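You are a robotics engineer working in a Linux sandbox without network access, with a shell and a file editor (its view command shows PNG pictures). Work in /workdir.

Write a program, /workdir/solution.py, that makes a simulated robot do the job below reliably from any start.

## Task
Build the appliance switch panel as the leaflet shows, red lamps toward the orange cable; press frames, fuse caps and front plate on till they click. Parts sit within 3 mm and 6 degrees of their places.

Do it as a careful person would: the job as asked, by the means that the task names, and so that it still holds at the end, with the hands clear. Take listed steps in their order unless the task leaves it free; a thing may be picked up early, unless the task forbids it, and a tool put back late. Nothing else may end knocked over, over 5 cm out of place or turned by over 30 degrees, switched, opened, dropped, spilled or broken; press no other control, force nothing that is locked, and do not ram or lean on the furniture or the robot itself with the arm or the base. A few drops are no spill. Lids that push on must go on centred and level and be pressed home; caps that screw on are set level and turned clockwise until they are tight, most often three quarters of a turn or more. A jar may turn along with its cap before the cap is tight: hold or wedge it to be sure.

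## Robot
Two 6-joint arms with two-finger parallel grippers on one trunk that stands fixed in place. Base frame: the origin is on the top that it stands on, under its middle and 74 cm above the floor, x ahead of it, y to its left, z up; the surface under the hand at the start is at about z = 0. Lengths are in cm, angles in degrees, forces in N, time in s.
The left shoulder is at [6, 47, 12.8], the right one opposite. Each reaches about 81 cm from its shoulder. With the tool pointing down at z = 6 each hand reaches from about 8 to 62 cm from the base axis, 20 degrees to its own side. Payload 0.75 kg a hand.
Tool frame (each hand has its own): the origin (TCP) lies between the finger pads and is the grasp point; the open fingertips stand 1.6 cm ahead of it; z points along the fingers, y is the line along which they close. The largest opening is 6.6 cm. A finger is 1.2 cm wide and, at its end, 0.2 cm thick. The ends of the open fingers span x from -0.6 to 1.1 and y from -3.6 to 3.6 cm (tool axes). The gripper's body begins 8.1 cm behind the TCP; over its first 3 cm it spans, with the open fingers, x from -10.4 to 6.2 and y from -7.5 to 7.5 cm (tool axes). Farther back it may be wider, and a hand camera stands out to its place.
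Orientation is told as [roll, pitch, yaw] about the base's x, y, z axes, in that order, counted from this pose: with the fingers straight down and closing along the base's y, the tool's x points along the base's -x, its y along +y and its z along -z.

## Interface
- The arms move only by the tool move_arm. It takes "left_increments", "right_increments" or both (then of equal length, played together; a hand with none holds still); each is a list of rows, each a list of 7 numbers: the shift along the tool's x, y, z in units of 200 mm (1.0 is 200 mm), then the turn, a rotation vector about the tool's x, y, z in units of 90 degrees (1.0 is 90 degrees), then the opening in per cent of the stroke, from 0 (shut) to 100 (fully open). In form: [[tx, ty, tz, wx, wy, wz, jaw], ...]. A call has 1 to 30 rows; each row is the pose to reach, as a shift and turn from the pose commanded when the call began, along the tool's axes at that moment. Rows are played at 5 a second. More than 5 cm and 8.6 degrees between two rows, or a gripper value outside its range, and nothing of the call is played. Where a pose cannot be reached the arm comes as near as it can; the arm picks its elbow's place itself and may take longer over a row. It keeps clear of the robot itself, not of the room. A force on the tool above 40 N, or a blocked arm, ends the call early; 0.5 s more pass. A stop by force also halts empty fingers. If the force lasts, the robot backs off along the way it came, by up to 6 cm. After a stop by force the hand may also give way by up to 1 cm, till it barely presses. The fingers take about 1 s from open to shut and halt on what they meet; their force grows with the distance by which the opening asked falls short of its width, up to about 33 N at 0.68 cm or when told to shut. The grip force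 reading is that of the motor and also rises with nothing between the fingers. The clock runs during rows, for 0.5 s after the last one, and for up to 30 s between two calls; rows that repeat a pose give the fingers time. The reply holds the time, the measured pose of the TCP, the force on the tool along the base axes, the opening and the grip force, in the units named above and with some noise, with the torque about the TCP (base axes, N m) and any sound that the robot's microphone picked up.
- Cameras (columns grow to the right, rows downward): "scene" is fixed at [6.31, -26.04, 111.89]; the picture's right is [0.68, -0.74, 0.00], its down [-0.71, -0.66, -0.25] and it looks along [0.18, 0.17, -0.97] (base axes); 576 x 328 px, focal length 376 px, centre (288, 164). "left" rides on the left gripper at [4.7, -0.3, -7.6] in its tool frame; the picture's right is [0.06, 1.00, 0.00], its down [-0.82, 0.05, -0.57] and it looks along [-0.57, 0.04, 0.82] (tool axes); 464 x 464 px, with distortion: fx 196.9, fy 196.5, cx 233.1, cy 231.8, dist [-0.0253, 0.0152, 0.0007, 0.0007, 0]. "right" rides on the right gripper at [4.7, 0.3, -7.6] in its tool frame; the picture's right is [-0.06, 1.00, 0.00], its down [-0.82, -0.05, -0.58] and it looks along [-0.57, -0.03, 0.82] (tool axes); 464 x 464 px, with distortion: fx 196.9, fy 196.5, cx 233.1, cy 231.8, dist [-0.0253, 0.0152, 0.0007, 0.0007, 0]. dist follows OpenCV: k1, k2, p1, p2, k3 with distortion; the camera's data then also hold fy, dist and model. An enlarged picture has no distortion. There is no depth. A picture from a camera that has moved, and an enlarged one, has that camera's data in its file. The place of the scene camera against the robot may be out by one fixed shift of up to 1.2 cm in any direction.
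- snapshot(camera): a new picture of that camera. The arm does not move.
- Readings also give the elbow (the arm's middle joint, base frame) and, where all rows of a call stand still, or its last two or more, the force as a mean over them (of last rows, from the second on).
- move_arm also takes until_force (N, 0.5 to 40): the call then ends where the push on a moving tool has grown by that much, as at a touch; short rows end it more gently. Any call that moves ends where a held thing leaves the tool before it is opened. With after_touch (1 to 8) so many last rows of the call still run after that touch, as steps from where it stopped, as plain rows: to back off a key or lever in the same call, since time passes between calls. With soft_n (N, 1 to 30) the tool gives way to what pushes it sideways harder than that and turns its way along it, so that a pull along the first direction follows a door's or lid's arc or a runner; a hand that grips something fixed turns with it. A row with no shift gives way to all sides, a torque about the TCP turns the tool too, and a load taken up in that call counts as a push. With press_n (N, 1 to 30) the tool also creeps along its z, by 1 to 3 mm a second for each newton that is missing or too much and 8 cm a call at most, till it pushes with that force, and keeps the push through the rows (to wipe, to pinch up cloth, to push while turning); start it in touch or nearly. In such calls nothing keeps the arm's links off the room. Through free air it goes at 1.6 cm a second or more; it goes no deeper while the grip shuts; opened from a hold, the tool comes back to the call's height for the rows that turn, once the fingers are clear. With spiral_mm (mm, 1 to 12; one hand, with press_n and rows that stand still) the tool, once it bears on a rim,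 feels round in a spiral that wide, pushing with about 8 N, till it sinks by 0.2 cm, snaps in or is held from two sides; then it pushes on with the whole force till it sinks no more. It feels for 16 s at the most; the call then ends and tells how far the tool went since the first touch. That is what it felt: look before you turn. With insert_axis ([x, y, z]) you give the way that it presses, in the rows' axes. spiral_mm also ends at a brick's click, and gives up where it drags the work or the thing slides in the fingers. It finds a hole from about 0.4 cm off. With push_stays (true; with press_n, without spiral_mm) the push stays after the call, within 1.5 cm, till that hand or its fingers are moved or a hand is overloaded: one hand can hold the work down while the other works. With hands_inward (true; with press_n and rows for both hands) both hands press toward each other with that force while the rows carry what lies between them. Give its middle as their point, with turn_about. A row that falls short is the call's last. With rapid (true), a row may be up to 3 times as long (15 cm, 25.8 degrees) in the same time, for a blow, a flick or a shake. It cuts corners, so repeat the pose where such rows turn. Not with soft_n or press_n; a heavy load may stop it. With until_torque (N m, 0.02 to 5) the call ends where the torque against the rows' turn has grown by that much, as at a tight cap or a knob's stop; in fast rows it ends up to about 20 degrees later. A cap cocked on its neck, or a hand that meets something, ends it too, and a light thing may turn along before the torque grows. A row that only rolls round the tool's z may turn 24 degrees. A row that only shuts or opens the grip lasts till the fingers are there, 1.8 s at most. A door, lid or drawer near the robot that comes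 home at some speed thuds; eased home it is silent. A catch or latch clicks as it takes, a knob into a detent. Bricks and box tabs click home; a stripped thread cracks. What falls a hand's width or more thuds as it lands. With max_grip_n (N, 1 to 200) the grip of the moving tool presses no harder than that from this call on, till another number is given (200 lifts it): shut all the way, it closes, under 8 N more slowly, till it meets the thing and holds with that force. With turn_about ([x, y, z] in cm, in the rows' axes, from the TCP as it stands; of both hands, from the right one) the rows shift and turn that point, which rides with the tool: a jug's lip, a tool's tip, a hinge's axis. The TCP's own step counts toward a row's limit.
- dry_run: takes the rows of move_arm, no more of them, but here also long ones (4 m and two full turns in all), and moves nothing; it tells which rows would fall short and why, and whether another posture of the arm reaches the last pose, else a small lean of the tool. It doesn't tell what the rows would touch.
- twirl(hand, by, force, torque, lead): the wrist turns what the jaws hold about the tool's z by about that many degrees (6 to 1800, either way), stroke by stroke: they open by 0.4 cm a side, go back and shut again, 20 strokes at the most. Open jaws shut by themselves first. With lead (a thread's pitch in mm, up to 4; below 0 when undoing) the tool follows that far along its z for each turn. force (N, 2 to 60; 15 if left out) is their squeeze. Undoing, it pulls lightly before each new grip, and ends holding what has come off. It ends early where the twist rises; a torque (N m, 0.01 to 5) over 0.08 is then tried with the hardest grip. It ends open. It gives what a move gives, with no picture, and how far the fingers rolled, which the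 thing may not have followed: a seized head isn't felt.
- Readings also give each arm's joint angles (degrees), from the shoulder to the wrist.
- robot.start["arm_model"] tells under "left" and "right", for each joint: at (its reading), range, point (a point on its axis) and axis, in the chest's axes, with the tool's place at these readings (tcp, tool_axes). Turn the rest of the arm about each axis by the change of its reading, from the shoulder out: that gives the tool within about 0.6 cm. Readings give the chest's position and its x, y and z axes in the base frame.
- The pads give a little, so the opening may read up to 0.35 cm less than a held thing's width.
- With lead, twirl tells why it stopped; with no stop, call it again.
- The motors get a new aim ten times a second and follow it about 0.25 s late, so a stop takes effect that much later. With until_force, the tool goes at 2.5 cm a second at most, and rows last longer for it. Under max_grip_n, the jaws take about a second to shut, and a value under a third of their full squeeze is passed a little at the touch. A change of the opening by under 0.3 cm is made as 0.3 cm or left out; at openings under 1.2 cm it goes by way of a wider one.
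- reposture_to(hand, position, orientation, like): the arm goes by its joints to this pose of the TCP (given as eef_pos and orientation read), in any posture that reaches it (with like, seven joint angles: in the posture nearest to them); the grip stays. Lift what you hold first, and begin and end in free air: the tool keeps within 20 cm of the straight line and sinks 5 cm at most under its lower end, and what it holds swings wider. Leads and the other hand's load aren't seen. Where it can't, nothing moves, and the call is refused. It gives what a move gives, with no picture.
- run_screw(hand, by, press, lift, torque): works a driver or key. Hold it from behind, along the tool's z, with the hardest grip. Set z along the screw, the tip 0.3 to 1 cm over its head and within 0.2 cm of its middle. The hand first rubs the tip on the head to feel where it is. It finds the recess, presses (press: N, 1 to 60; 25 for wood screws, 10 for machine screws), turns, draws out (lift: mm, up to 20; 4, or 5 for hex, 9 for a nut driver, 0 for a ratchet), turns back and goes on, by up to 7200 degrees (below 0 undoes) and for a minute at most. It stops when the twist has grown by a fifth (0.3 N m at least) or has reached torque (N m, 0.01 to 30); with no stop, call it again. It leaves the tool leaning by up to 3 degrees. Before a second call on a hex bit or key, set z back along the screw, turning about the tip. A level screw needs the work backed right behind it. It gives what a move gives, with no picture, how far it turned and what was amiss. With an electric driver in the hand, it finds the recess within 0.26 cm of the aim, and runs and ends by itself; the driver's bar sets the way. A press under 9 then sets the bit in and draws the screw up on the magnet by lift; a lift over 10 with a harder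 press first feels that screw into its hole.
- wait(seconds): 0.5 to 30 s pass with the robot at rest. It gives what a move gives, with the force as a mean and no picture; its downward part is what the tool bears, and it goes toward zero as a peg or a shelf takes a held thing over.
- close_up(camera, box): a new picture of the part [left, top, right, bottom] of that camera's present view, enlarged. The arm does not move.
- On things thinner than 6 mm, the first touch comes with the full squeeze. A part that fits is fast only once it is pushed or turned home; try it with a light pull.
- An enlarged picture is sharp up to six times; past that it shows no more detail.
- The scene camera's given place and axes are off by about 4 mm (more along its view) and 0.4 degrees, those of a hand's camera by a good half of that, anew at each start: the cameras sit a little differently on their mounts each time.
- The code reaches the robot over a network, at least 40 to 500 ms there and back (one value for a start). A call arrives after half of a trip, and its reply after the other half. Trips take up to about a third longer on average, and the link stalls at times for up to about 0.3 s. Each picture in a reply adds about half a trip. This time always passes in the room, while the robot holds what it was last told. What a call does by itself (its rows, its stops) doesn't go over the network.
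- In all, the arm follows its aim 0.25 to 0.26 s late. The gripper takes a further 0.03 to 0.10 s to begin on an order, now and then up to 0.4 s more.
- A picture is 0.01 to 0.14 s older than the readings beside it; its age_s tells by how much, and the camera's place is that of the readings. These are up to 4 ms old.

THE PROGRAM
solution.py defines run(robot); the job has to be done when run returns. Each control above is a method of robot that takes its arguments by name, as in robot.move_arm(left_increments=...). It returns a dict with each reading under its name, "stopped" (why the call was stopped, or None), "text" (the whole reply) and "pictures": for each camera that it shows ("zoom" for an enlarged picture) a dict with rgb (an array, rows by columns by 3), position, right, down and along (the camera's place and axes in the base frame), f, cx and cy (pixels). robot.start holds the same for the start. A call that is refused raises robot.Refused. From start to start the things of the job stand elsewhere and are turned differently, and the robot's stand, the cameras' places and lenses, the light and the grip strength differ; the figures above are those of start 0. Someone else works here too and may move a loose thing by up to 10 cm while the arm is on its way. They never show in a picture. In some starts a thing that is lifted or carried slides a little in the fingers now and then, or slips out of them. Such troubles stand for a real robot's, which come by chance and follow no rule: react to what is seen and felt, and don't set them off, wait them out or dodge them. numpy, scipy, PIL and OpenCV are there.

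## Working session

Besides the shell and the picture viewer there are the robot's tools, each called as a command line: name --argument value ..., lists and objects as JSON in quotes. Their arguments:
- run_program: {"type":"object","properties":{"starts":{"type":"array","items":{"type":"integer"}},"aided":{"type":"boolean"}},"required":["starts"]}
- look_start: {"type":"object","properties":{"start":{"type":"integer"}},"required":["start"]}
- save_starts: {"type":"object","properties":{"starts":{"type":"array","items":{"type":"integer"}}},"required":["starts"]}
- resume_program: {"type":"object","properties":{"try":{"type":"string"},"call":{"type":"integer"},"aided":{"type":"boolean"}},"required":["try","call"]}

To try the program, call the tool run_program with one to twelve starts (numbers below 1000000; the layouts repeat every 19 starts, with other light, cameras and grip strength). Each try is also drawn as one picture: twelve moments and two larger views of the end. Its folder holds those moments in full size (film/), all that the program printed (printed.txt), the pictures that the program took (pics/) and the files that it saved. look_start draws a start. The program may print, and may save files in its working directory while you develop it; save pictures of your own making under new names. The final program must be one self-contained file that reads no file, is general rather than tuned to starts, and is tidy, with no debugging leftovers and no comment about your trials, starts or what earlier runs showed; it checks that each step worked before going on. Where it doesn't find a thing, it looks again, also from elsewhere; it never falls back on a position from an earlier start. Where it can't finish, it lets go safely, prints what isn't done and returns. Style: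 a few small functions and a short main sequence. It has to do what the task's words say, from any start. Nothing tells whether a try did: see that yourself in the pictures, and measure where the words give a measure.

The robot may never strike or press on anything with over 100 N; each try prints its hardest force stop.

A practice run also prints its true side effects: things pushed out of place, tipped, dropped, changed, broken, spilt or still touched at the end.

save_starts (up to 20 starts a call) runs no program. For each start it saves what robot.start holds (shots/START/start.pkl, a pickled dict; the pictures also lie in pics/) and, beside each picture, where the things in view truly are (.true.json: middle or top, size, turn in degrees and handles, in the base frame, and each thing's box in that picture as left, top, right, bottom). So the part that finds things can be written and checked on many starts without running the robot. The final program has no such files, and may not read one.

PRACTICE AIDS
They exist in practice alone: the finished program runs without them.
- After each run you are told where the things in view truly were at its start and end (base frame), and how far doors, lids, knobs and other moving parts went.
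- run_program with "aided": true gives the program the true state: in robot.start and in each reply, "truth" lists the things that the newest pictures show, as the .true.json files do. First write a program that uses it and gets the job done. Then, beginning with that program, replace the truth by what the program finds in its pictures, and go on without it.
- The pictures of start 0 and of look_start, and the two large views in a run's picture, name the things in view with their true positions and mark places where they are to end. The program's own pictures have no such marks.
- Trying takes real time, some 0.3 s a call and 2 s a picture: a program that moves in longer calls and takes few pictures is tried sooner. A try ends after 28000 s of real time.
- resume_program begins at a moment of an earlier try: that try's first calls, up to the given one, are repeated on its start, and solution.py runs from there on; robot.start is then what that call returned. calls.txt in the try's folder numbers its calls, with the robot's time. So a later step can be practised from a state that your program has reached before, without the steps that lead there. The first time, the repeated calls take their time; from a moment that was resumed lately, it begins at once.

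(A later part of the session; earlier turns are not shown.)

View /workdir/pics/m.png

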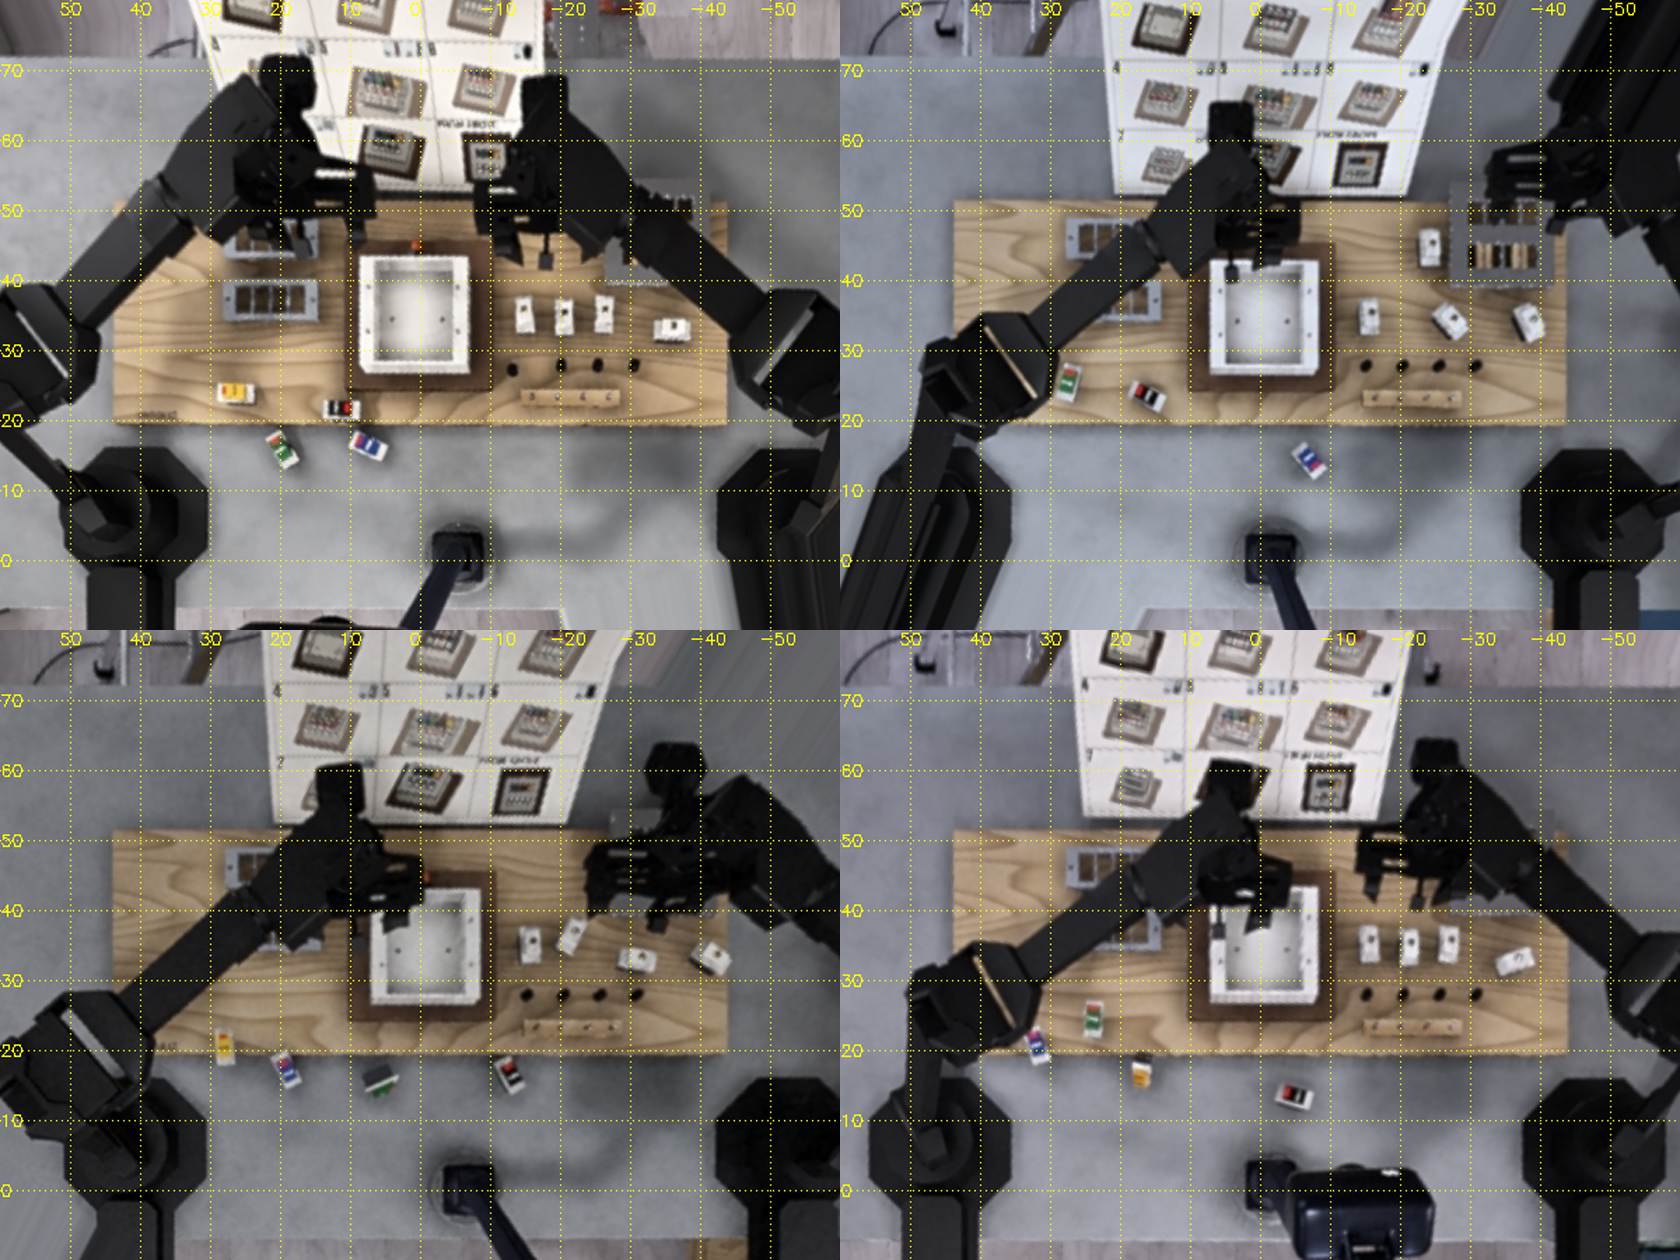

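```bash
cd /workdir; ls; ls src runs; cat src/a_geom.py; cat src/c_vision.py
```

```text
__pycache__
dev.py
mont.py
pics
rb.py
runs
shots
solution.py
src
start0
truth_all.txt
runs:
002_start1
003_start0
004_start1
005_start1
006_start5
007_start10
007_start12
007_start3
007_start4
008_start15

src:
a_geom.py
c_vision.py
import cv2
import numpy as np
from scipy.spatial import ConvexHull
from scipy.spatial.transform import Rotation

inv, norm = np.linalg.inv, np.linalg.norm


# ---------------------------------------------------------------- poses (4 x 4, cm and degrees)

def shift(x=0.0, y=0.0, z=0.0):
    pose = np.eye(4)
    pose[:3, 3] = x, y, z
    return pose


def turn(x=0.0, y=0.0, z=0.0):
    """The turn by a rotation vector."""
    pose = np.eye(4)
    pose[:3, :3] = cv2.Rodrigues(np.radians([float(x), float(y), float(z)]))[0]
    return pose


def twist(v):
    """The pose for six numbers: a shift, then a rotation vector."""
    return shift(*v[:3]) @ turn(*v[3:])


def untwist(pose):
    return np.r_[pose[:3, 3], Rotation.from_matrix(pose[:3, :3]).as_rotvec(degrees=True)]


def apply(pose, points):
    return np.asarray(points, float) @ pose[:3, :3].T + pose[:3, 3]


def heading(pose):
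    return np.degrees(np.arctan2(pose[1, 0], pose[0, 0]))


def angle(a, b):
    return np.degrees(np.arccos(np.clip(np.dot(a, b) / norm(a) / norm(b), -1, 1)))


def wrap(degrees, period=360):
    return (degrees + period / 2) % period - period / 2


DOWN = turn(y=180)


# ---------------------------------------------------------------- shapes made of convex solids

class Solid:
    """A convex body with its faces, its edges and the brightness that it may show."""

    def __init__(self, points, paint):
        self.points, self.paint = np.array(points, float), paint
        hull = ConvexHull(self.points)
        faces = hull.equations
        self.planes = faces[np.unique(faces.round(4) + 0.0, axis=0, return_index=True)[1]]
        edges = {tuple(sorted(np.delete(corners, k)))
                 for face, corners, around in zip(faces, hull.simplices, hull.neighbors)
                 for k in range(3) if face[:3] @ faces[around[k], :3] < 0.9999}
        self.edges = self.points[np.array(sorted(edges))]


def block(x, y, z, paint):
    """A cuboid; a single number is a width about zero, a pair is a span."""
    spans = [(-s / 2, s / 2) if np.isscalar(s) else s for s in (x, y, z)]
    return Solid([(a, b, c) for a in spans[0] for b in spans[1] for c in spans[2]], paint)


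def rod(profile, paint, x=0.0, y=0.0, sides=20):
    """A round body about the z axis from (radius, height) pairs."""
    around = np.arange(sides) * 2 * np.pi / sides
    return Solid([(x + r * np.cos(a), y + r * np.sin(a), z) for r, z in profile for a in around], paint)


def grid(length, width, z, xs, ys, paint):
    """A flat sheet with a window at each pair of the spans xs and ys."""
    x_cuts = [-length / 2, *np.ravel(xs), length / 2]
    y_cuts = [-width / 2, *np.ravel(ys), width / 2]
    return ([block(span, width, z, paint) for span in zip(x_cuts[::2], x_cuts[1::2])] +
            [block(row, span, z, paint) for row in xs for span in zip(y_cuts[::2], y_cuts[1::2])])
# ---------------------------------------------------------------- fitting shapes to pictures

class Picture:
    """An undistorted picture and the pose of its camera."""

    def __init__(self, shot, pose):
        self.rgb = shot["rgb"].astype(np.float32) / 255
        self.f, self.centre, self.pose = shot["f"], np.array([shot["cx"], shot["cy"]]), pose
        self.size = np.array(self.rgb.shape[1::-1])
        self.soft = {}

    def project(self, points):
        seen = apply(inv(self.pose), points)
        return self.f * seen[..., :2] / np.maximum(seen[..., 2:], 0.1) + self.centre

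    def rays(self, pixels):
        pixels = np.asarray(pixels, float)
        flat = np.concatenate([(pixels - self.centre) / self.f, np.ones(pixels.shape[:-1] + (1,))], -1)
        return flat @ self.pose[:3, :3].T

    def on_level(self, pixels, z):
        rays = self.rays(pixels)
        return self.pose[:3, 3] + rays * ((z - self.pose[2, 3]) / rays[..., 2:])

    def holds(self, pixels, margin=0):
        return np.all((pixels >= margin) & (pixels <= self.size - margin), -1)

    def colours(self, pixels, blur=0.8):
        if blur not in self.soft:
            self.soft[blur] = cv2.GaussianBlur(self.rgb, (0, 0), blur)
        at = (np.asarray(pixels) - 0.5).astype(np.float32)
        flat = at.reshape(-1, at.shape[-2] if at.ndim > 2 else 1, 2)
        got = cv2.remap(self.soft[blur], flat[..., 0], flat[..., 1], cv2.INTER_LINEAR, borderMode=cv2.BORDER_REPLICATE)
        return got.reshape(at.shape[:-1] + (3,))


def cast(scene, eye, rays):
    """Follows rays into (solid, pose) pairs: depth, number of the solid (-1: none) and face normal."""
    depth, which, normal = np.full(len(rays), 1e4), np.full(len(rays), -1), np.zeros((len(rays), 3))
    unit = rays / norm(rays, axis=1)[:, None]
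    for number, (solid, pose) in enumerate(scene):
        corners = apply(pose, solid.points) - eye
        middle = corners.mean(0)
        near = np.flatnonzero(middle @ middle - (unit @ middle) ** 2 <= ((corners - middle) ** 2).sum(1).max())
        facing = solid.planes[:, :3] @ pose[:3, :3].T
        slope = rays[near] @ facing.T
        reach = -(facing @ (eye - pose[:3, 3]) + solid.planes[:, 3]) / np.where(slope == 0, 1e-9, slope)
        entry = np.where(slope < 0, reach, -1e9)
        enter, leave = entry.max(1), np.where(slope >= 0, reach, 1e9).min(1)
        hit = (enter < leave) & (enter > 0) & (enter < depth[near])
        depth[near[hit]], which[near[hit]], normal[near[hit]] = enter[hit], number, facing[entry[hit].argmax(1)]
    return depth, which, normal


def placed(shape, pose):
    return [(solid, pose) for solid in shape]


def outline(picture, shape, pose, others=(), step=5.0):
    """Points on the edges of a shape that the picture shows, their tangents, and which side is brighter."""
    edges = np.concatenate([solid.edges for solid in shape])
    ends = picture.project(apply(pose, edges))
    lengths = np.minimum(norm(ends[:, 1] - ends[:, 0], axis=1), 1500)
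    marks = np.arange(step / 2, lengths.sum(), step)
    on = np.searchsorted(np.cumsum(lengths), marks)
    share = (np.cumsum(lengths)[on] - marks) / lengths[on]
    tangents = edges[on, 1] - edges[on, 0]
    points = edges[on, 0] + tangents * share[:, None]
    tangents = tangents / norm(tangents, axis=1)[:, None]
    inside = picture.holds(picture.project(apply(pose, points)), 5)
    points, tangents = points[inside], tangents[inside]
    pixels, across = edge_pixels(picture, pose, points, tangents)
    scene = placed(shape, pose) + list(others)
    offsets = np.array([0, -1.2, 1.2, -5, 5])[:, None, None] * across
    depth, which, normal = (a.reshape(5, len(points), *a.shape[1:]) for a in
                            cast(scene, picture.pose[:3, 3], picture.rays(pixels + offsets).reshape(-1, 3)))
    own = apply(inv(picture.pose) @ pose, points)[:, 2]
    hidden = (depth[0] < own - 0.06) | ((which[3:] >= len(shape)) & (depth[3:] < own - 0.5)).any(0)
    paints = [solid.paint for solid, _ in scene] + ["any"]
    kind = np.array([paints.index(p) for p in paints])[which]
    crease = (normal[1] * normal[2]).sum(1) < 0.85
    border = (kind[1] != kind[2]) | (np.abs(depth[1] - depth[2]) > 0.35)
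    mine = ((which[1:3] >= 0) & (which[1:3] < len(shape))).any(0)
    shade = np.array([SHADES[p] for p in paints])[which]
    shade = shade * np.where((which >= 0) & (normal[..., 2] < 0.6), 0.6, 1)[..., None] ** [1, 0.3]
    side = np.where(shade[2, :, 0] > 0.8 * shade[1, :, 1], 1, np.where(shade[1, :, 0] > 0.8 * shade[2, :, 1], -1, 0))
    side = np.where(kind[1] == kind[2], 0, side)
    weight = np.where(kind[1] == kind[2], np.where(shade[1, :, 1] < 0.3, 0.0, 0.4), 1.0)
    keep = ~hidden & mine & (crease | border) & (weight > 0)
    return points[keep], tangents[keep], side[keep], weight[keep]


def edge_pixels(picture, pose, points, tangents):
    pixels = picture.project(apply(pose, points))
    along = picture.project(apply(pose, points + 0.01 * tangents)) - pixels
    along /= norm(along, axis=-1)[..., None] + 1e-12
    return pixels, along[..., ::-1] * [1, -1]


def contrast(picture, pixels, across, side, offsets, blur):
    """How much of an edge of the expected kind lies at each offset from each point."""
    along = across[:, None, ::-1] * [1, -1]
    line = pixels[:, None] + offsets[None, :, None] * across[:, None]
    change = sum(picture.colours(line + k * along + blur * across[:, None], blur) -
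                 picture.colours(line + k * along - blur * across[:, None], blur) for k in (-1.5, 1.5)) / 2
    light = change.mean(-1)
    tint = norm(change - light[..., None], axis=-1)
    return np.where(side[:, None] * light < -0.005, 0.3 * tint, np.hypot(light, 1.2 * tint))


def slide(picture, pose, edges, reach):
    """The shift across the line of sight, up to reach cm, that lays the most edges on edges."""
    points, tangents, side, weight = edges
    pixels, across = edge_pixels(picture, pose, points, tangents)
    distance = np.median(apply(inv(picture.pose) @ pose, points)[:, 2])
    span = reach * picture.f / distance
    step = max(1.0, round(span / 20))
    count = int(1.5 * span / step) + 2
    seen = contrast(picture, pixels, across, side, np.arange(-count, count + 1) * step, 0.8 * step)
    seen = weight[:, None] * seen / (seen + 0.08)
    steps = np.arange(-int(span / step), int(span / step) + 1)
    moves = np.stack(np.meshgrid(steps, steps), -1).reshape(-1, 2)
    votes = np.take_along_axis(seen, np.rint(across @ moves.T).astype(int) + count, 1).sum(0)
    best = moves[np.argmax(votes * (1 - 0.05 * (moves ** 2).sum(1) / max(1, steps[-1]) ** 2))] * step
    return shift(*picture.pose[:3, :2] @ best * distance / picture.f) @ pose


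def matches(picture, pose, edges, window):
    """For each edge point: its pixel, its normal, the offset of the edge that is seen, and a weight."""
    points, tangents, side, weight = edges
    pixels, across = edge_pixels(picture, pose, points, tangents)
    step = max(0.5, window / 10)
    offsets = np.arange(-np.ceil(window / step) - 1, np.ceil(window / step) + 2) * step
    seen = contrast(picture, pixels, across, side, offsets, 0.8 if window < 6 else 1.2)
    before, at, after = seen[:, :-2], seen[:, 1:-1], seen[:, 2:]
    peaks = np.where((at >= before) & (at > after), at * np.exp(-(offsets[1:-1] / window) ** 2), 0)
    best = peaks.argmax(1)[:, None]
    before, at, after, peak = (np.take_along_axis(a, best, 1)[:, 0] for a in (before, at, after, peaks))
    found = offsets[best[:, 0] + 1] + step * 0.5 * (after - before) / np.maximum(2 * at - before - after, 1e-6)
    return pixels, across, found, weight * (peak > 0.008) * at ** 2 / (at ** 2 + 0.04 ** 2)


class Fit:
    """The pose of a shape refined on its edges in some pictures.

    spread is how far the guess may be out along and about the shape's own axes, reach how far to search.
    The result has the pose, the share of the edges that were seen, and the doubt that is left in each axis."""

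    def __init__(self, pictures, shape, guess, others=(), spread=(1, 1, 1, 5, 5, 5), reach=0.0, step=5.0):
        self.pose, self.share, self.count, self.doubt = guess, 0.0, 0, np.array(spread, float)
        prior = np.diag(1 / np.square(self.doubt))
        for rounds, windows in enumerate(((9, 7, 5, 4), (3, 2.5, 2, 2))):
            views = [(p, outline(p, shape, self.pose, others, step)) for p in pictures]
            views = [view for view in views if len(view[1][0]) >= 8]
            if not views:
                return
            if reach and not rounds:
                self.pose = slide(views[0][0], self.pose, views[0][1], reach)
            for window in windows:
                self.improve(views, window, guess, prior)

    def improve(self, views, window, guess, prior):
        slopes, gaps, weights, wanted = [], [], [], 0
        for picture, edges in views:
            pixels, across, found, weight = matches(picture, self.pose, edges, window)
            moved = np.array([picture.project(apply(self.pose @ nudge, edges[0])) for nudge in NUDGES])
            slopes.append(((moved - pixels) * across).sum(-1).T / 1e-3)
            gaps.append(found)
            weights.append(weight)
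            wanted += edges[3].sum()
        slopes, gaps, weights = np.concatenate(slopes), np.concatenate(gaps), np.concatenate(weights)
        change, off = np.zeros(6), untwist(inv(guess) @ self.pose)
        for scale in (0.8, 0.5, 0.35, 0.35):
            trust = weights / (1 + ((gaps - slopes @ change) / (scale * window)) ** 2) ** 2
            pull = slopes.T * trust / (0.6 * window) ** 2
            change = np.linalg.solve(pull @ slopes + prior, pull @ gaps - prior @ off)
        self.pose = self.pose @ twist(change)
        self.share = weights[np.abs(gaps - slopes @ change) < 1.3].sum() / wanted
        self.count, self.doubt = len(gaps), np.sqrt(np.diag(inv(pull @ slopes + prior)))


NUDGES = [twist(v) for v in np.eye(6) * 1e-3]
```

```bash
cd /workdir; cat rb.py; cat dev.py; cat mont.py; cat /tmp/dims.py | head -150
```

```text
import numpy as np, time, pickle
from scipy.spatial.transform import Rotation as Rot
R0=np.diag([-1.,1,-1])
def ori(r,p,y): return Rot.from_euler('xyz',[r,p,y],degrees=True).as_matrix()@R0
def rv(v): return Rot.from_rotvec(np.radians(v)).as_matrix()
def Rz(a): return rv([0,0,a])
def Ry(a): return rv([0,a,0])
def Rx(a): return rv([a,0,0])
def T(R=np.eye(3),p=(0,0,0)):
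    M=np.eye(4); M[:3,:3]=R; M[:3,3]=p; return M
SIDE={'left':1,'right':-1}
def ik(hand,M):
    s=SIDE[hand]; S=np.array([6,47*s,12.8]); W=M[:3,3]-19.97*M[:3,2]-S
    az=np.degrees(np.arctan2(W[1],W[0])); r=np.hypot(W[0],W[1]); d=np.linalg.norm(W)
    if d>60.58: return None,d
    a,b=30.594,30.0
    bend=np.degrees(np.arccos((d*d-a*a-b*b)/(2*a*b)))
    up=np.degrees(np.arctan2(r,W[2])-np.arccos((a*a+d*d-b*b)/(2*a*d)))
    q2=up-11.31; q4=bend+11.31
    F=Rz(az)@Ry(q2+q4)
    L=F.T@M[:3,:3]
    q5,q6,q7=Rot.from_matrix(L).as_euler('ZYZ',degrees=True)
    return np.array([-s*az,q2,0,q4,q5,q6,q7]),d
class Arm:
    def __init__(s,robot,name):
        s.robot=robot; s.name=name; s.last=robot.start; s.jaw=100 if robot.start[name+'_opening']>6.4 else 0
    def pose(s): return T(ori(*s.last[s.name+'_orientation']),s.last[s.name+'_eef_pos'])
    def rows(s,M,step=3,astep=8):
        D=np.linalg.inv(s.pose())@M; d=D[:3,3]; w=np.degrees(Rot.from_matrix(D[:3,:3]).as_rotvec())
        n=int(max(1,np.ceil(np.linalg.norm(d)/step),np.ceil(np.linalg.norm(w)/astep)))
        return [[float(x) for x in list(d*k/n/20)+list(w*k/n/90)+[s.jaw]] for k in range(1,n+1)]
    def move(s,M,jaw=None,hold=1,step=3,quiet=False,**kw):
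        if jaw is not None: s.jaw=jaw
        q,d=ik(s.name,M)
        if q is None: print('UNREACHABLE',M[:3,3],d); return s.last
        rows=s.rows(M,step)
        if len(rows)>28:
            rows=rows[:28]; s.last=s.robot.move_arm(**{s.name+'_increments':rows},**kw); return s.move(M,hold=hold,step=step,**kw)
        rows+=[rows[-1]]*hold
        s.last=s.robot.move_arm(**{s.name+'_increments':rows},**kw)
        E=np.linalg.inv(M)@s.pose()
        if not quiet: print(s.name,'cmd',M[:3,3].round(2),'err',(s.pose()[:3,3]-M[:3,3]).round(2),np.degrees(Rot.from_matrix(E[:3,:3]).as_rotvec()).round(1),'F',s.last[s.name+'_contact_force'],s.last['stopped'],'d%.1f'%d,q.round(0),s.last[s.name+'_joint angles'],s.last['time'])
        return s.last
CAM={'left':T(np.array([[.06,1,0],[-.82,.05,-.57],[-.57,.04,.82]]).T,[4.7,-.3,-7.6])}
def campose(p): return T(np.array([p['right'],p['down'],p['along']]).T,p['position'])
def proj(p,X):
    c=(np.atleast_2d(X)-p['position'])@np.array([p['right'],p['down'],p['along']]).T
    return np.c_[p['f']*c[:,0]/c[:,2]+p['cx'],p.get('fy',p['f'])*c[:,1]/c[:,2]+p['cy']]
CAM['right']=T(np.array([[-.06,.998,0],[-.817,-.049,-.575],[-.574,-.034,.818]]).T,[4.66,.22,-7.57])
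CAM['left']=T(np.array([[.06,.998,0],[-.817,.048,-.575],[-.574,.035,.818]]).T,[4.7,-.3,-7.6])
def zoom(robot,arm,X,half):
    C=arm.pose()@CAM[arm.name]; c=np.linalg.inv(C)@np.r_[X,1]
    u=233.1+196.9*c[0]/c[2]; v=231.8+196.5*c[1]/c[2]; h=max(196.9*half/c[2],38)
    box=[u-h,v-h,u+h,v+h]; box=[int(round(min(max(b,0),464))) for b in box]
    if box[2]-box[0]<20 or box[3]-box[1]<20: print('nozoom',X); return None
    r=robot.close_up(camera=arm.name,box=box); print('zoom',X,box,r['text'][:10])
    return r['pictures']['zoom']
def viewpose(hand,X,dist,R,off=0):
    d=R@Ry(-off)@np.array([0,0,1.])
    return T(R,np.array(X)-dist*d-R@CAM[hand][:3,3])
import sys, glob, json, pickle, time
import cv2, numpy as np
np.set_printoptions(precision=2,suppress=True,linewidth=200)
def load(parts=None):
    g={}
    for f in sorted(glob.glob('/workdir/src/*.py')):
        if parts and f.split('/')[-1][0] not in parts: continue
        exec(compile(open(f).read(),f,'exec'),g)
    return g
def shot(path):
    j=json.load(open(path[:-4]+'.json')); j['rgb']=cv2.imread(path)[:,:,::-1].copy()
    return j
def campose(j):
    M=np.eye(4); R=np.array([j['right'],j['down'],j['along']]).T
    u,_,vt=np.linalg.svd(R); M[:3,:3]=u@vt; M[:3,3]=j['position']; return M
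def draw(g,pic,items,others=(),scale=1,step=5):
    im=np.ascontiguousarray((pic.rgb[:,:,::-1]*255).astype(np.uint8))
    if scale!=1: im=cv2.resize(im,None,fx=scale,fy=scale,interpolation=cv2.INTER_CUBIC)
    for shape,pose in items:
        e=g['outline'](pic,shape,pose,others,step)
        if not len(e[0]): continue
        px,ac,found,w=g['matches'](pic,pose,e,2)
        for p,f,ww in zip(px,found,w):
            c=(0,255,0) if abs(f)<1.3 and ww>0.1 else (0,0,255)
            cv2.circle(im,tuple(np.rint((p*scale-0.5)*16).astype(int).tolist()),16,c,-1,cv2.LINE_AA,4)
    return im
import sys, cv2, numpy as np
def mont(files, out, cols=3, scale=1.0, label=True):
    ims=[]
    for f in files:
        im=cv2.imread(f) if isinstance(f,str) else f
        im=cv2.resize(im,None,fx=scale,fy=scale,interpolation=cv2.INTER_CUBIC if scale>1 else cv2.INTER_AREA)
        if label and isinstance(f,str): cv2.putText(im,f.split('/')[-1][:-4],(3,14),cv2.FONT_HERSHEY_SIMPLEX,0.5,(0,255,255),1)
        ims.append(im)
    h=max(i.shape[0] for i in ims); w=max(i.shape[1] for i in ims)
    rows=(len(ims)+cols-1)//cols
    M=np.zeros((rows*h,cols*w,3),np.uint8)
    for k,i in enumerate(ims):
        r,c=divmod(k,cols); M[r*h:r*h+i.shape[0],c*w:c*w+i.shape[1]]=i
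    cv2.imwrite(out,M)
if __name__=='__main__':
    mont(sys.argv[4:],sys.argv[1],int(sys.argv[2]),float(sys.argv[3]))
import sys; sys.path.insert(0,'/workdir')
from dev import *
from mont import mont
g=load('ac'); globals().update(g)
SH=dict(any=(0.15,0.75),white=(.7,.95),black=(0.02,.22),grey=(.4,.65),brass=(.2,.9),brown=(.12,.3),wood=(.3,.7),steel=(.2,.95),yellow=(.4,.7),red=(.2,.5),hole=(0,.2),green=(.15,.4),blue=(.1,.4))
g['SHADES']=SH
def switch(d):
    return [block(d['bl'],d['bw'],(0,d['f0']),'black'),block(5.0,d['fw'],(d['f0'],d['f1']),'white'),block(d['tl'],d['tw'],(d['f1'],d['t1']),'yellow'),
      block((d['l0'],d['l1']),d['lw'],(d['t1'],d['lz']),'red'),
      Solid([(x,y*d['rw']/2,z) for y in(-1,1) for x,z in((d['r0'],d['t1']-.1),(d['r1'],d['t1']-.1),(d['r0'],d['rz0']),(d['r1'],d['rz1']))],'yellow')]
def holder(d):
    return [block(d['bl'],d['bw'],(0,d['f0']),'black'),block(5.0,d['fw'],(d['f0'],d['f1']),'white'),block(d['tl'],d['tw'],(d['f1'],d['t1']),'white'),
      rod([(d['cr'],d['t1']),(d['cr'],d['cz'])],'brass')]
def windows(d,n=4): return [((k-1.5)*d['pitch']-d['ww']/2,(k-1.5)*d['pitch']+d['ww']/2) for k in range(4)]
def frame(d):
    h=d['hw']/2; ys=windows(d)
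    s=grid(d['w'],2*(d['hy']-h),(0,d['t']),[(-d['wl']/2,d['wl']/2)],ys,'grey')
    for sg in(-1,1):
        s+=[block(d['w'],sorted((sg*(d['hy']+h),sg*6.7)),(0,d['t']),'grey')]+[block(x,(sg*d['hy']-h,sg*d['hy']+h),(0,d['t']),'grey') for x in((-d['w']/2,-h),(h,d['w']/2))]
    return s
def box(d):
    return [block(21,21,(-d['h']-d['bt'],-d['h']),'brown'),block(d['ix'],d['iy'],(-d['h'],-d['dp']),'white')]+grid(d['x'],d['y'],(-d['h'],0),[(-d['ix']/2,d['ix']/2)],[(-d['iy']/2,d['iy']/2)],'white')+[rod([(d['pr'],0),(d['pr'],d['p1']),(d['pt'],d['p2'])],'brass',a*d['px'],b*d['py'],12) for a in(-1,1) for b in(-1,1)]
def plate(d):
    return grid(14.6,d['y'],(-d['t'],0),[(s*d['px']-d['wl']/2,s*d['px']+d['wl']/2) for s in(-1,1)],windows(d),'steel')+grid(14.6,d['y'],(-d['h'],-d['t']),[(-7.1,7.1)],[(-7.1,7.1)],'steel')
def solve(name,make,d,groups,pose0,run='006_start5',reach=1.5,fixed=()):
    pics=[[Picture(shot(f'/workdir/runs/{run}/pics/{n:03d}_zoom.png'),None) for n in gr] for gr in groups]
    poses=[]
    for gr,ps,p0 in zip(groups,pics,pose0):
        C=campose(shot(f'/workdir/runs/{run}/pics/{gr[0]:03d}_zoom.png'))
        for p in ps: p.pose=C
        P=p0
        for r in (reach,.4): P=Fit(ps[:1],make(d),P,reach=r).pose
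        poses.append(P)
    keys=[k for k in d if k not in fixed]
    for it,win in enumerate((12,12,9,9,6,6,4,4,3,3,2,2,2)):
        sh=make(d); A=[];b=[];W=[]
        shs=[make({**d,k:d[k]+1e-3}) for k in keys]
        E0=np.concatenate([s.edges for s in sh]); Es=[np.concatenate([s.edges for s in x]) for x in shs]
        for gi,(ps,P) in enumerate(zip(pics,poses)):
            for p in ps:
                e=outline(p,sh,P,(),4)
                if len(e[0])<5: continue
                px,ac,found,w=matches(p,P,e,win)
                v=E0[:,1]-E0[:,0]; t=np.clip(((e[0][:,None]-E0[None,:,0])*v).sum(-1)/(v*v).sum(-1),0,1)
                dist=norm(E0[None,:,0]+t[...,None]*v-e[0][:,None],axis=-1); j=dist.argmin(1); t=t[np.arange(len(j)),j][:,None]
                J=np.zeros((len(px),len(keys)+6*len(poses)))
                for k,E in enumerate(Es):
                    J[:,k]=((p.project(apply(P,E[j,0]*(1-t)+E[j,1]*t))-px)*ac).sum(1)/1e-3
                for k,nd in enumerate(NUDGES):
                    J[:,len(keys)+6*gi+k]=((p.project(apply(P@nd,e[0]))-px)*ac).sum(1)/1e-3
                A.append(J);b.append(found);W.append(w)
        A=np.concatenate(A);b=np.concatenate(b);W=np.concatenate(W); x=np.zeros(A.shape[1])
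        reg=np.diag([300.]*len(keys)+[1.]*(6*len(poses)))
        for sc in(.8,.5,.4,.4):
            w=W/(1+((b-A@x)/(sc*win))**2)**2
            x=np.linalg.solve((A.T*w)@A+reg,(A.T*w)@b)
        for k,key in enumerate(keys): d[key]+=x[k]
        poses=[P@twist(x[len(keys)+6*i:len(keys)+6*i+6]) for i,P in enumerate(poses)]
    print(name,{k:round(float(v),3) for k,v in d.items()},'rms',np.sqrt((w*b*b).sum()/w.sum()).round(2))
    for P,p0 in zip(poses,pose0): print('   ',untwist(inv(p0)@P))
    mont([draw(g,p,[(make(d),P)]) for ps,P in zip(pics,poses) for p in ps],f'/workdir/pics/fit_{name}.png',4,0.8)
if __name__=='__main__':
    solve('switch',switch,dict(bl=3.9,bw=2.1,f0=2.0,f1=2.25,fw=2.5,tl=3.2,tw=2.1,t1=3.45,l0=.9,l1=1.45,lw=1.3,lz=3.6,r0=-1.5,r1=.7,rw=1.9,rz0=3.5,rz1=3.7),[(48,49),(52,53),(55,56),(59,60),(62,63)],[shift(23.1,31.4,1.2)@turn(z=89)]*5)
    solve('holder',holder,dict(bl=3.9,bw=2.1,f0=2.0,f1=2.25,fw=2.5,tl=3.2,tw=2.1,t1=3.5,cr=.55,cz=4.1),[(67,68),(71,72,73),(75,76),(81,82)],[shift(33.9,-14.6,1.2)@turn(z=1)]*4)
    solve('frame',frame,dict(w=5.7,t=.6,hy=6.1,hw=.6,wl=4.1,ww=2.3,pitch=2.52),[(30,31,32),(35,36,37),(39,40,41),(44,45,46),(30,),(35,),(39,)],[shift(36.7,27,2)]*4+[shift(45.5,27,2)]*3)
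    solve('box',box,dict(h=3.8,bt=1.5,ix=13,iy=10.6,dp=3.5,x=14,y=14,pr=.25,p1=.7,pt=.12,p2=1.0,px=3,py=6.1),[(4,5,6),(8,9,10,11),(14,15,16,17),(19,20,21,22),(25,26,27,28)],[shift(34.5,6,6.5)]*5)
    solve('plate',plate,dict(y=14.6,t=.3,h=1.3,px=3,wl=3.5,ww=2.3,pitch=2.52),[(85,86,87),(90,91,92),(94,95,96),(99,100,101)],[shift(45.5,-27.5,4.5)]*4)
```

View /workdir/start0/pics/000_scene.png

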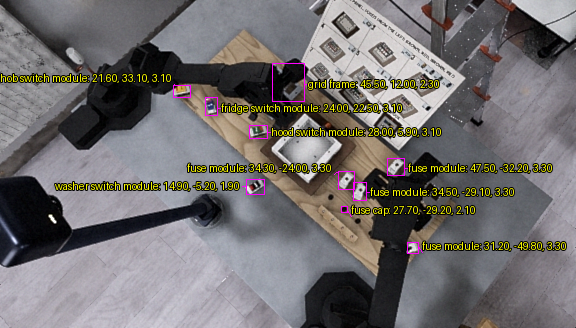

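```bash
cd /workdir; wc truth_all.txt; head -c 3500 truth_all.txt; ls pics; ls runs/006_start5/pics | wc -l; ls shots/0 shots/0/pics
```

```text
  323  4140 24641 truth_all.txt
== start 0 [28.83, 0.5, 23.11] [29.37, -35.59, 27.05] [  6.31 -26.04 111.89] 375.5 196.9 196.9 [6.0, 47.0, -4.8] [0.0, 0.01, 12.8]
    cartridge fuse [23.0, -35.9, 2.5] [0.6, 0.6, 2.5] -90.0 0 [1.2, 3.7] 
    cartridge fuse [23.0, -32.3, 2.5] [0.6, 0.6, 2.5] -90.0 0 [1.2, 3.7] 
    cartridge fuse [23.0, -28.7, 2.5] [0.6, 0.6, 2.5] -90.0 0 [1.2, 3.7] 
    cartridge fuse [23.0, -25.1, 2.5] [0.6, 0.6, 2.5] -90.0 0 [1.2, 3.7] 
    fridge switch module [24.0, 22.5, 3.1] [2.5, 5.0, 3.7] -33.0 0 [1.2, 4.9] 
    fuse cap [27.7, -29.2, 2.1] [1.6, 1.6, 1.7] -90.0 0 [1.2, 2.9] 
    fuse cap [27.7, -24.0, 2.1] [1.6, 1.6, 1.7] -90.0 0 [1.2, 2.9] 
    fuse module [31.2, -49.8, 3.3] [2.5, 5.0, 4.1] -121.0 0 [1.2, 5.3] 
    fuse module [34.3, -24.0, 3.3] [2.5, 5.0, 4.1] -86.0 0 [1.2, 5.3] 
    fuse module [34.5, -29.1, 3.3] [2.5, 5.0, 4.1] -72.0 0 [1.2, 5.3] 
    fuse module [47.5, -32.2, 3.3] [2.5, 5.0, 4.1] 90.0 0 [1.2, 5.3] 
    grid frame [36.7, 12.0, 2.3] [13.4, 5.7, 0.6] -90.0 0 [2.0, 2.6] 
    grid frame [45.5, 12.0, 2.3] [13.4, 5.7, 0.6] -90.0 0 [2.0, 2.6] 
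    hob switch module [21.6, 33.1, 3.1] [2.5, 5.0, 3.7] 55.0 0 [1.2, 4.9] 
    hood switch module [28.0, 5.9, 3.1] [2.5, 5.0, 3.7] -122.0 0 [1.2, 4.9] 
    washer switch module [14.9, -5.2, 1.9] [2.5, 5.0, 3.7] 76.0 0 [0.0, 3.7] 
== start 1 [34.46, 7.41, 23.13] [39.68, -27.79, 23.27] [ -1.51  12.6  115.49] 448.5 196.9 196.9 [6.0, 47.0, -4.8] [0.02, 0.02, 12.81]
    cartridge fuse [23.0, -15.1, 2.5] [0.6, 0.6, 2.5] -90.0 0 [1.2, 3.7] 
    fridge switch module [14.1, -5.8, 1.9] [2.5, 5.0, 3.7] 131.0 0 [0.0, 3.7] 
    front plate [45.5, -32.5, 3.9] [14.6, 14.6, 1.3] -90.0 0 [3.2, 4.5] 
    fuse cap [27.7, -29.6, 2.1] [1.6, 1.6, 1.7] -90.0 0 [1.2, 2.9] 
    fuse cap [27.7, -24.4, 2.1] [1.6, 1.6, 1.7] -90.0 0 [1.2, 2.9] 
    fuse cap [27.7, -19.2, 2.1] [1.6, 1.6, 1.7] -90.0 0 [1.2, 2.9] 
    fuse cap [27.7, -14.0, 2.1] [1.6, 1.6, 1.7] -90.0 0 [1.2, 2.9] 
    fuse module [33.5, -36.6, 3.3] [2.5, 5.0, 4.1] -65.0 0 [1.2, 5.3] 
    fuse module [33.6, -25.5, 3.3] [2.5, 5.0, 4.1] -49.0 0 [1.2, 5.3] 
    fuse module [34.3, -14.0, 3.3] [2.5, 5.0, 4.1] -86.0 0 [1.2, 5.3] 
    fuse module [44.0, -22.5, 3.3] [2.5, 5.0, 4.1] 93.0 0 [1.2, 5.3] 
    grid frame [36.7, 22.0, 2.3] [13.4, 5.7, 0.6] -90.0 0 [2.0, 2.6] 
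    grid frame [45.5, 22.0, 2.3] [13.4, 5.7, 0.6] -90.0 0 [2.0, 2.6] 
    hood switch module [24.8, 28.1, 3.1] [2.5, 5.0, 3.7] -105.0 0 [1.2, 4.9] 
    switch box [34.5, 1.0, 4.3] [21.0, 21.0, 6.3] -90.0 0 [1.2, 7.5] 
    washer switch module [22.9, 17.2, 3.1] [2.5, 5.0, 3.7] -27.0 0 [1.2, 4.9] 
== start 2 [34.34, 7.98, 23.19] [31.63, -15.55, 23.23] [  4.76 -91.62  43.57] 450.6 196.9 196.9 [6.0, 47.0, -4.8] [-0.0, 0.01, 12.79]
    cartridge fuse [23.0, -25.9, 2.5] [0.6, 0.6, 2.5] -90.0 0 [1.2, 3.7] 
    cartridge fuse [23.0, -22.3, 2.5] [0.6, 0.6, 2.5] -90.0 0 [1.2, 3.7] 
    cartridge fuse [23.0, -18.7, 2.5] [0.6, 0.6, 2.5] -90.0 0 [1.2, 3.7] 
    cartridge fuse [23.0, -15.1, 2.5] [0.6, 0.6, 2.5] -90.0 0 [1.2, 3.7] 
    fridge switch module [16.4, 15.3, 1.9] [2.5, 5.0, 3.7] 75.0 0 [0.0, 3.7] 
    fuse cap [27.7, -24.4, 2.1] [1.6, 1.6, 1.7] -90.0 0 [1.2, 2.9] 
    fuse cap [27.7, -19.2, 2.1] [1.6, 1.6, 1.7] -90.0 0 [1.2, 2.9] 
    fuse cap [27.7, -14.0, 2.1] [1.6, 1.6, 1.7] -90.0 0 [1.2, 2.9] 
    fuse module [30.6, -39.3, 3.3] [2.5, 5.0, 4.1] 77.0 0 [1.2, 5.3] 
    fuse module [34.7, -32.3, 3.3] [2.5, 5.0, 4.1] -171.0 0 [1.2, 5.3] 
    fuse module [37.1, -22.0, 3.3] [2.5, 5.0, 4.1] 102.0 0 [1.2, 5.3fit_box.png
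fit_frame.png
fit_holder.png
fit_plate.png
fit_switch.png
m.png
m2.png
m3.png
136
shots/0:
pics
start.pkl

shots/0/pics:
000_left.json
000_left.png
000_left.true.json
000_right.json
000_right.png
000_right.true.json
000_scene.json
000_scene.png
000_scene.true.json
```

```bash
cd /workdir; R=runs/006_start5/pics; python3 mont.py pics/m.png 4 0.8 $R/008_zoom.png $R/019_zoom.png $R/030_zoom.png $R/048_zoom.png $R/055_zoom.png $R/071_zoom.png $R/085_zoom.png $R/094_zoom.png; ls $R | tr '\n' ' ' | head -c 1500; ls runs/007_start3/pics runs/008_start15/pics | tr '\n' ' ' | head -c 2500
```

```text
000_left.json 000_left.png 000_right.json 000_right.png 000_scene.json 000_scene.png 004_zoom.json 004_zoom.png 005_zoom.json 005_zoom.png 006_zoom.json 006_zoom.png 008_zoom.json 008_zoom.png 009_zoom.json 009_zoom.png 010_zoom.json 010_zoom.png 011_zoom.json 011_zoom.png 014_zoom.json 014_zoom.png 015_zoom.json 015_zoom.png 016_zoom.json 016_zoom.png 017_zoom.json 017_zoom.png 019_zoom.json 019_zoom.png 020_zoom.json 020_zoom.png 021_zoom.json 021_zoom.png 022_zoom.json 022_zoom.png 025_zoom.json 025_zoom.png 026_zoom.json 026_zoom.png 027_zoom.json 027_zoom.png 028_zoom.json 028_zoom.png 030_zoom.json 030_zoom.png 031_zoom.json 031_zoom.png 032_zoom.json 032_zoom.png 035_zoom.json 035_zoom.png 036_zoom.json 036_zoom.png 037_zoom.json 037_zoom.png 039_zoom.json 039_zoom.png 040_zoom.json 040_zoom.png 041_zoom.json 041_zoom.png 044_zoom.json 044_zoom.png 045_zoom.json 045_zoom.png 046_zoom.json 046_zoom.png 048_zoom.json 048_zoom.png 049_zoom.json 049_zoom.png 052_zoom.json 052_zoom.png 053_zoom.json 053_zoom.png 055_zoom.json 055_zoom.png 056_zoom.json 056_zoom.png 059_zoom.json 059_zoom.png 060_zoom.json 060_zoom.png 062_zoom.json 062_zoom.png 063_zoom.json 063_zoom.png 067_zoom.json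 067_zoom.png 068_zoom.json 068_zoom.png 071_zoom.json 071_zoom.png 072_zoom.json 072_zoom.png 073_zoom.json 073_zoom.png 075_zoom.json 075_zoom.png 076_zoom.json 076_zoom.png 077_zoom.json 077_zoom.png 078_zoom.json 078_zoom.png 081_zoom.json 081_zoom.png 082_zoom.json 082_zoom.png 083_zoom.jsruns/007_start3/pics: 000_left.json 000_left.png 000_right.json 000_right.png 000_scene.json 000_scene.png 003_zoom.json 003_zoom.png  runs/008_start15/pics: 000_left.json 000_left.png 000_right.json 000_right.png 000_scene.json 000_scene.png 004_zoom.json 004_zoom.png 005_zoom.json 005_zoom.png 008_zoom.json 008_zoom.png 009_zoom.json 009_zoom.png 012_zoom.json 012_zoom.png 013_zoom.json 013_zoom.png 015_zoom.json 015_zoom.png 016_zoom.json 016_zoom.png 017_zoom.json 017_zoom.png 021_zoom.json 021_zoom.png 022_zoom.json 022_zoom.png 026_zoom.json 026_zoom.png 027_zoom.json 027_zoom.png 031_zoom.json 031_zoom.png 032_zoom.json 032_zoom.png 036_zoom.json 036_zoom.png 037_zoom.json 037_zoom.png 
```

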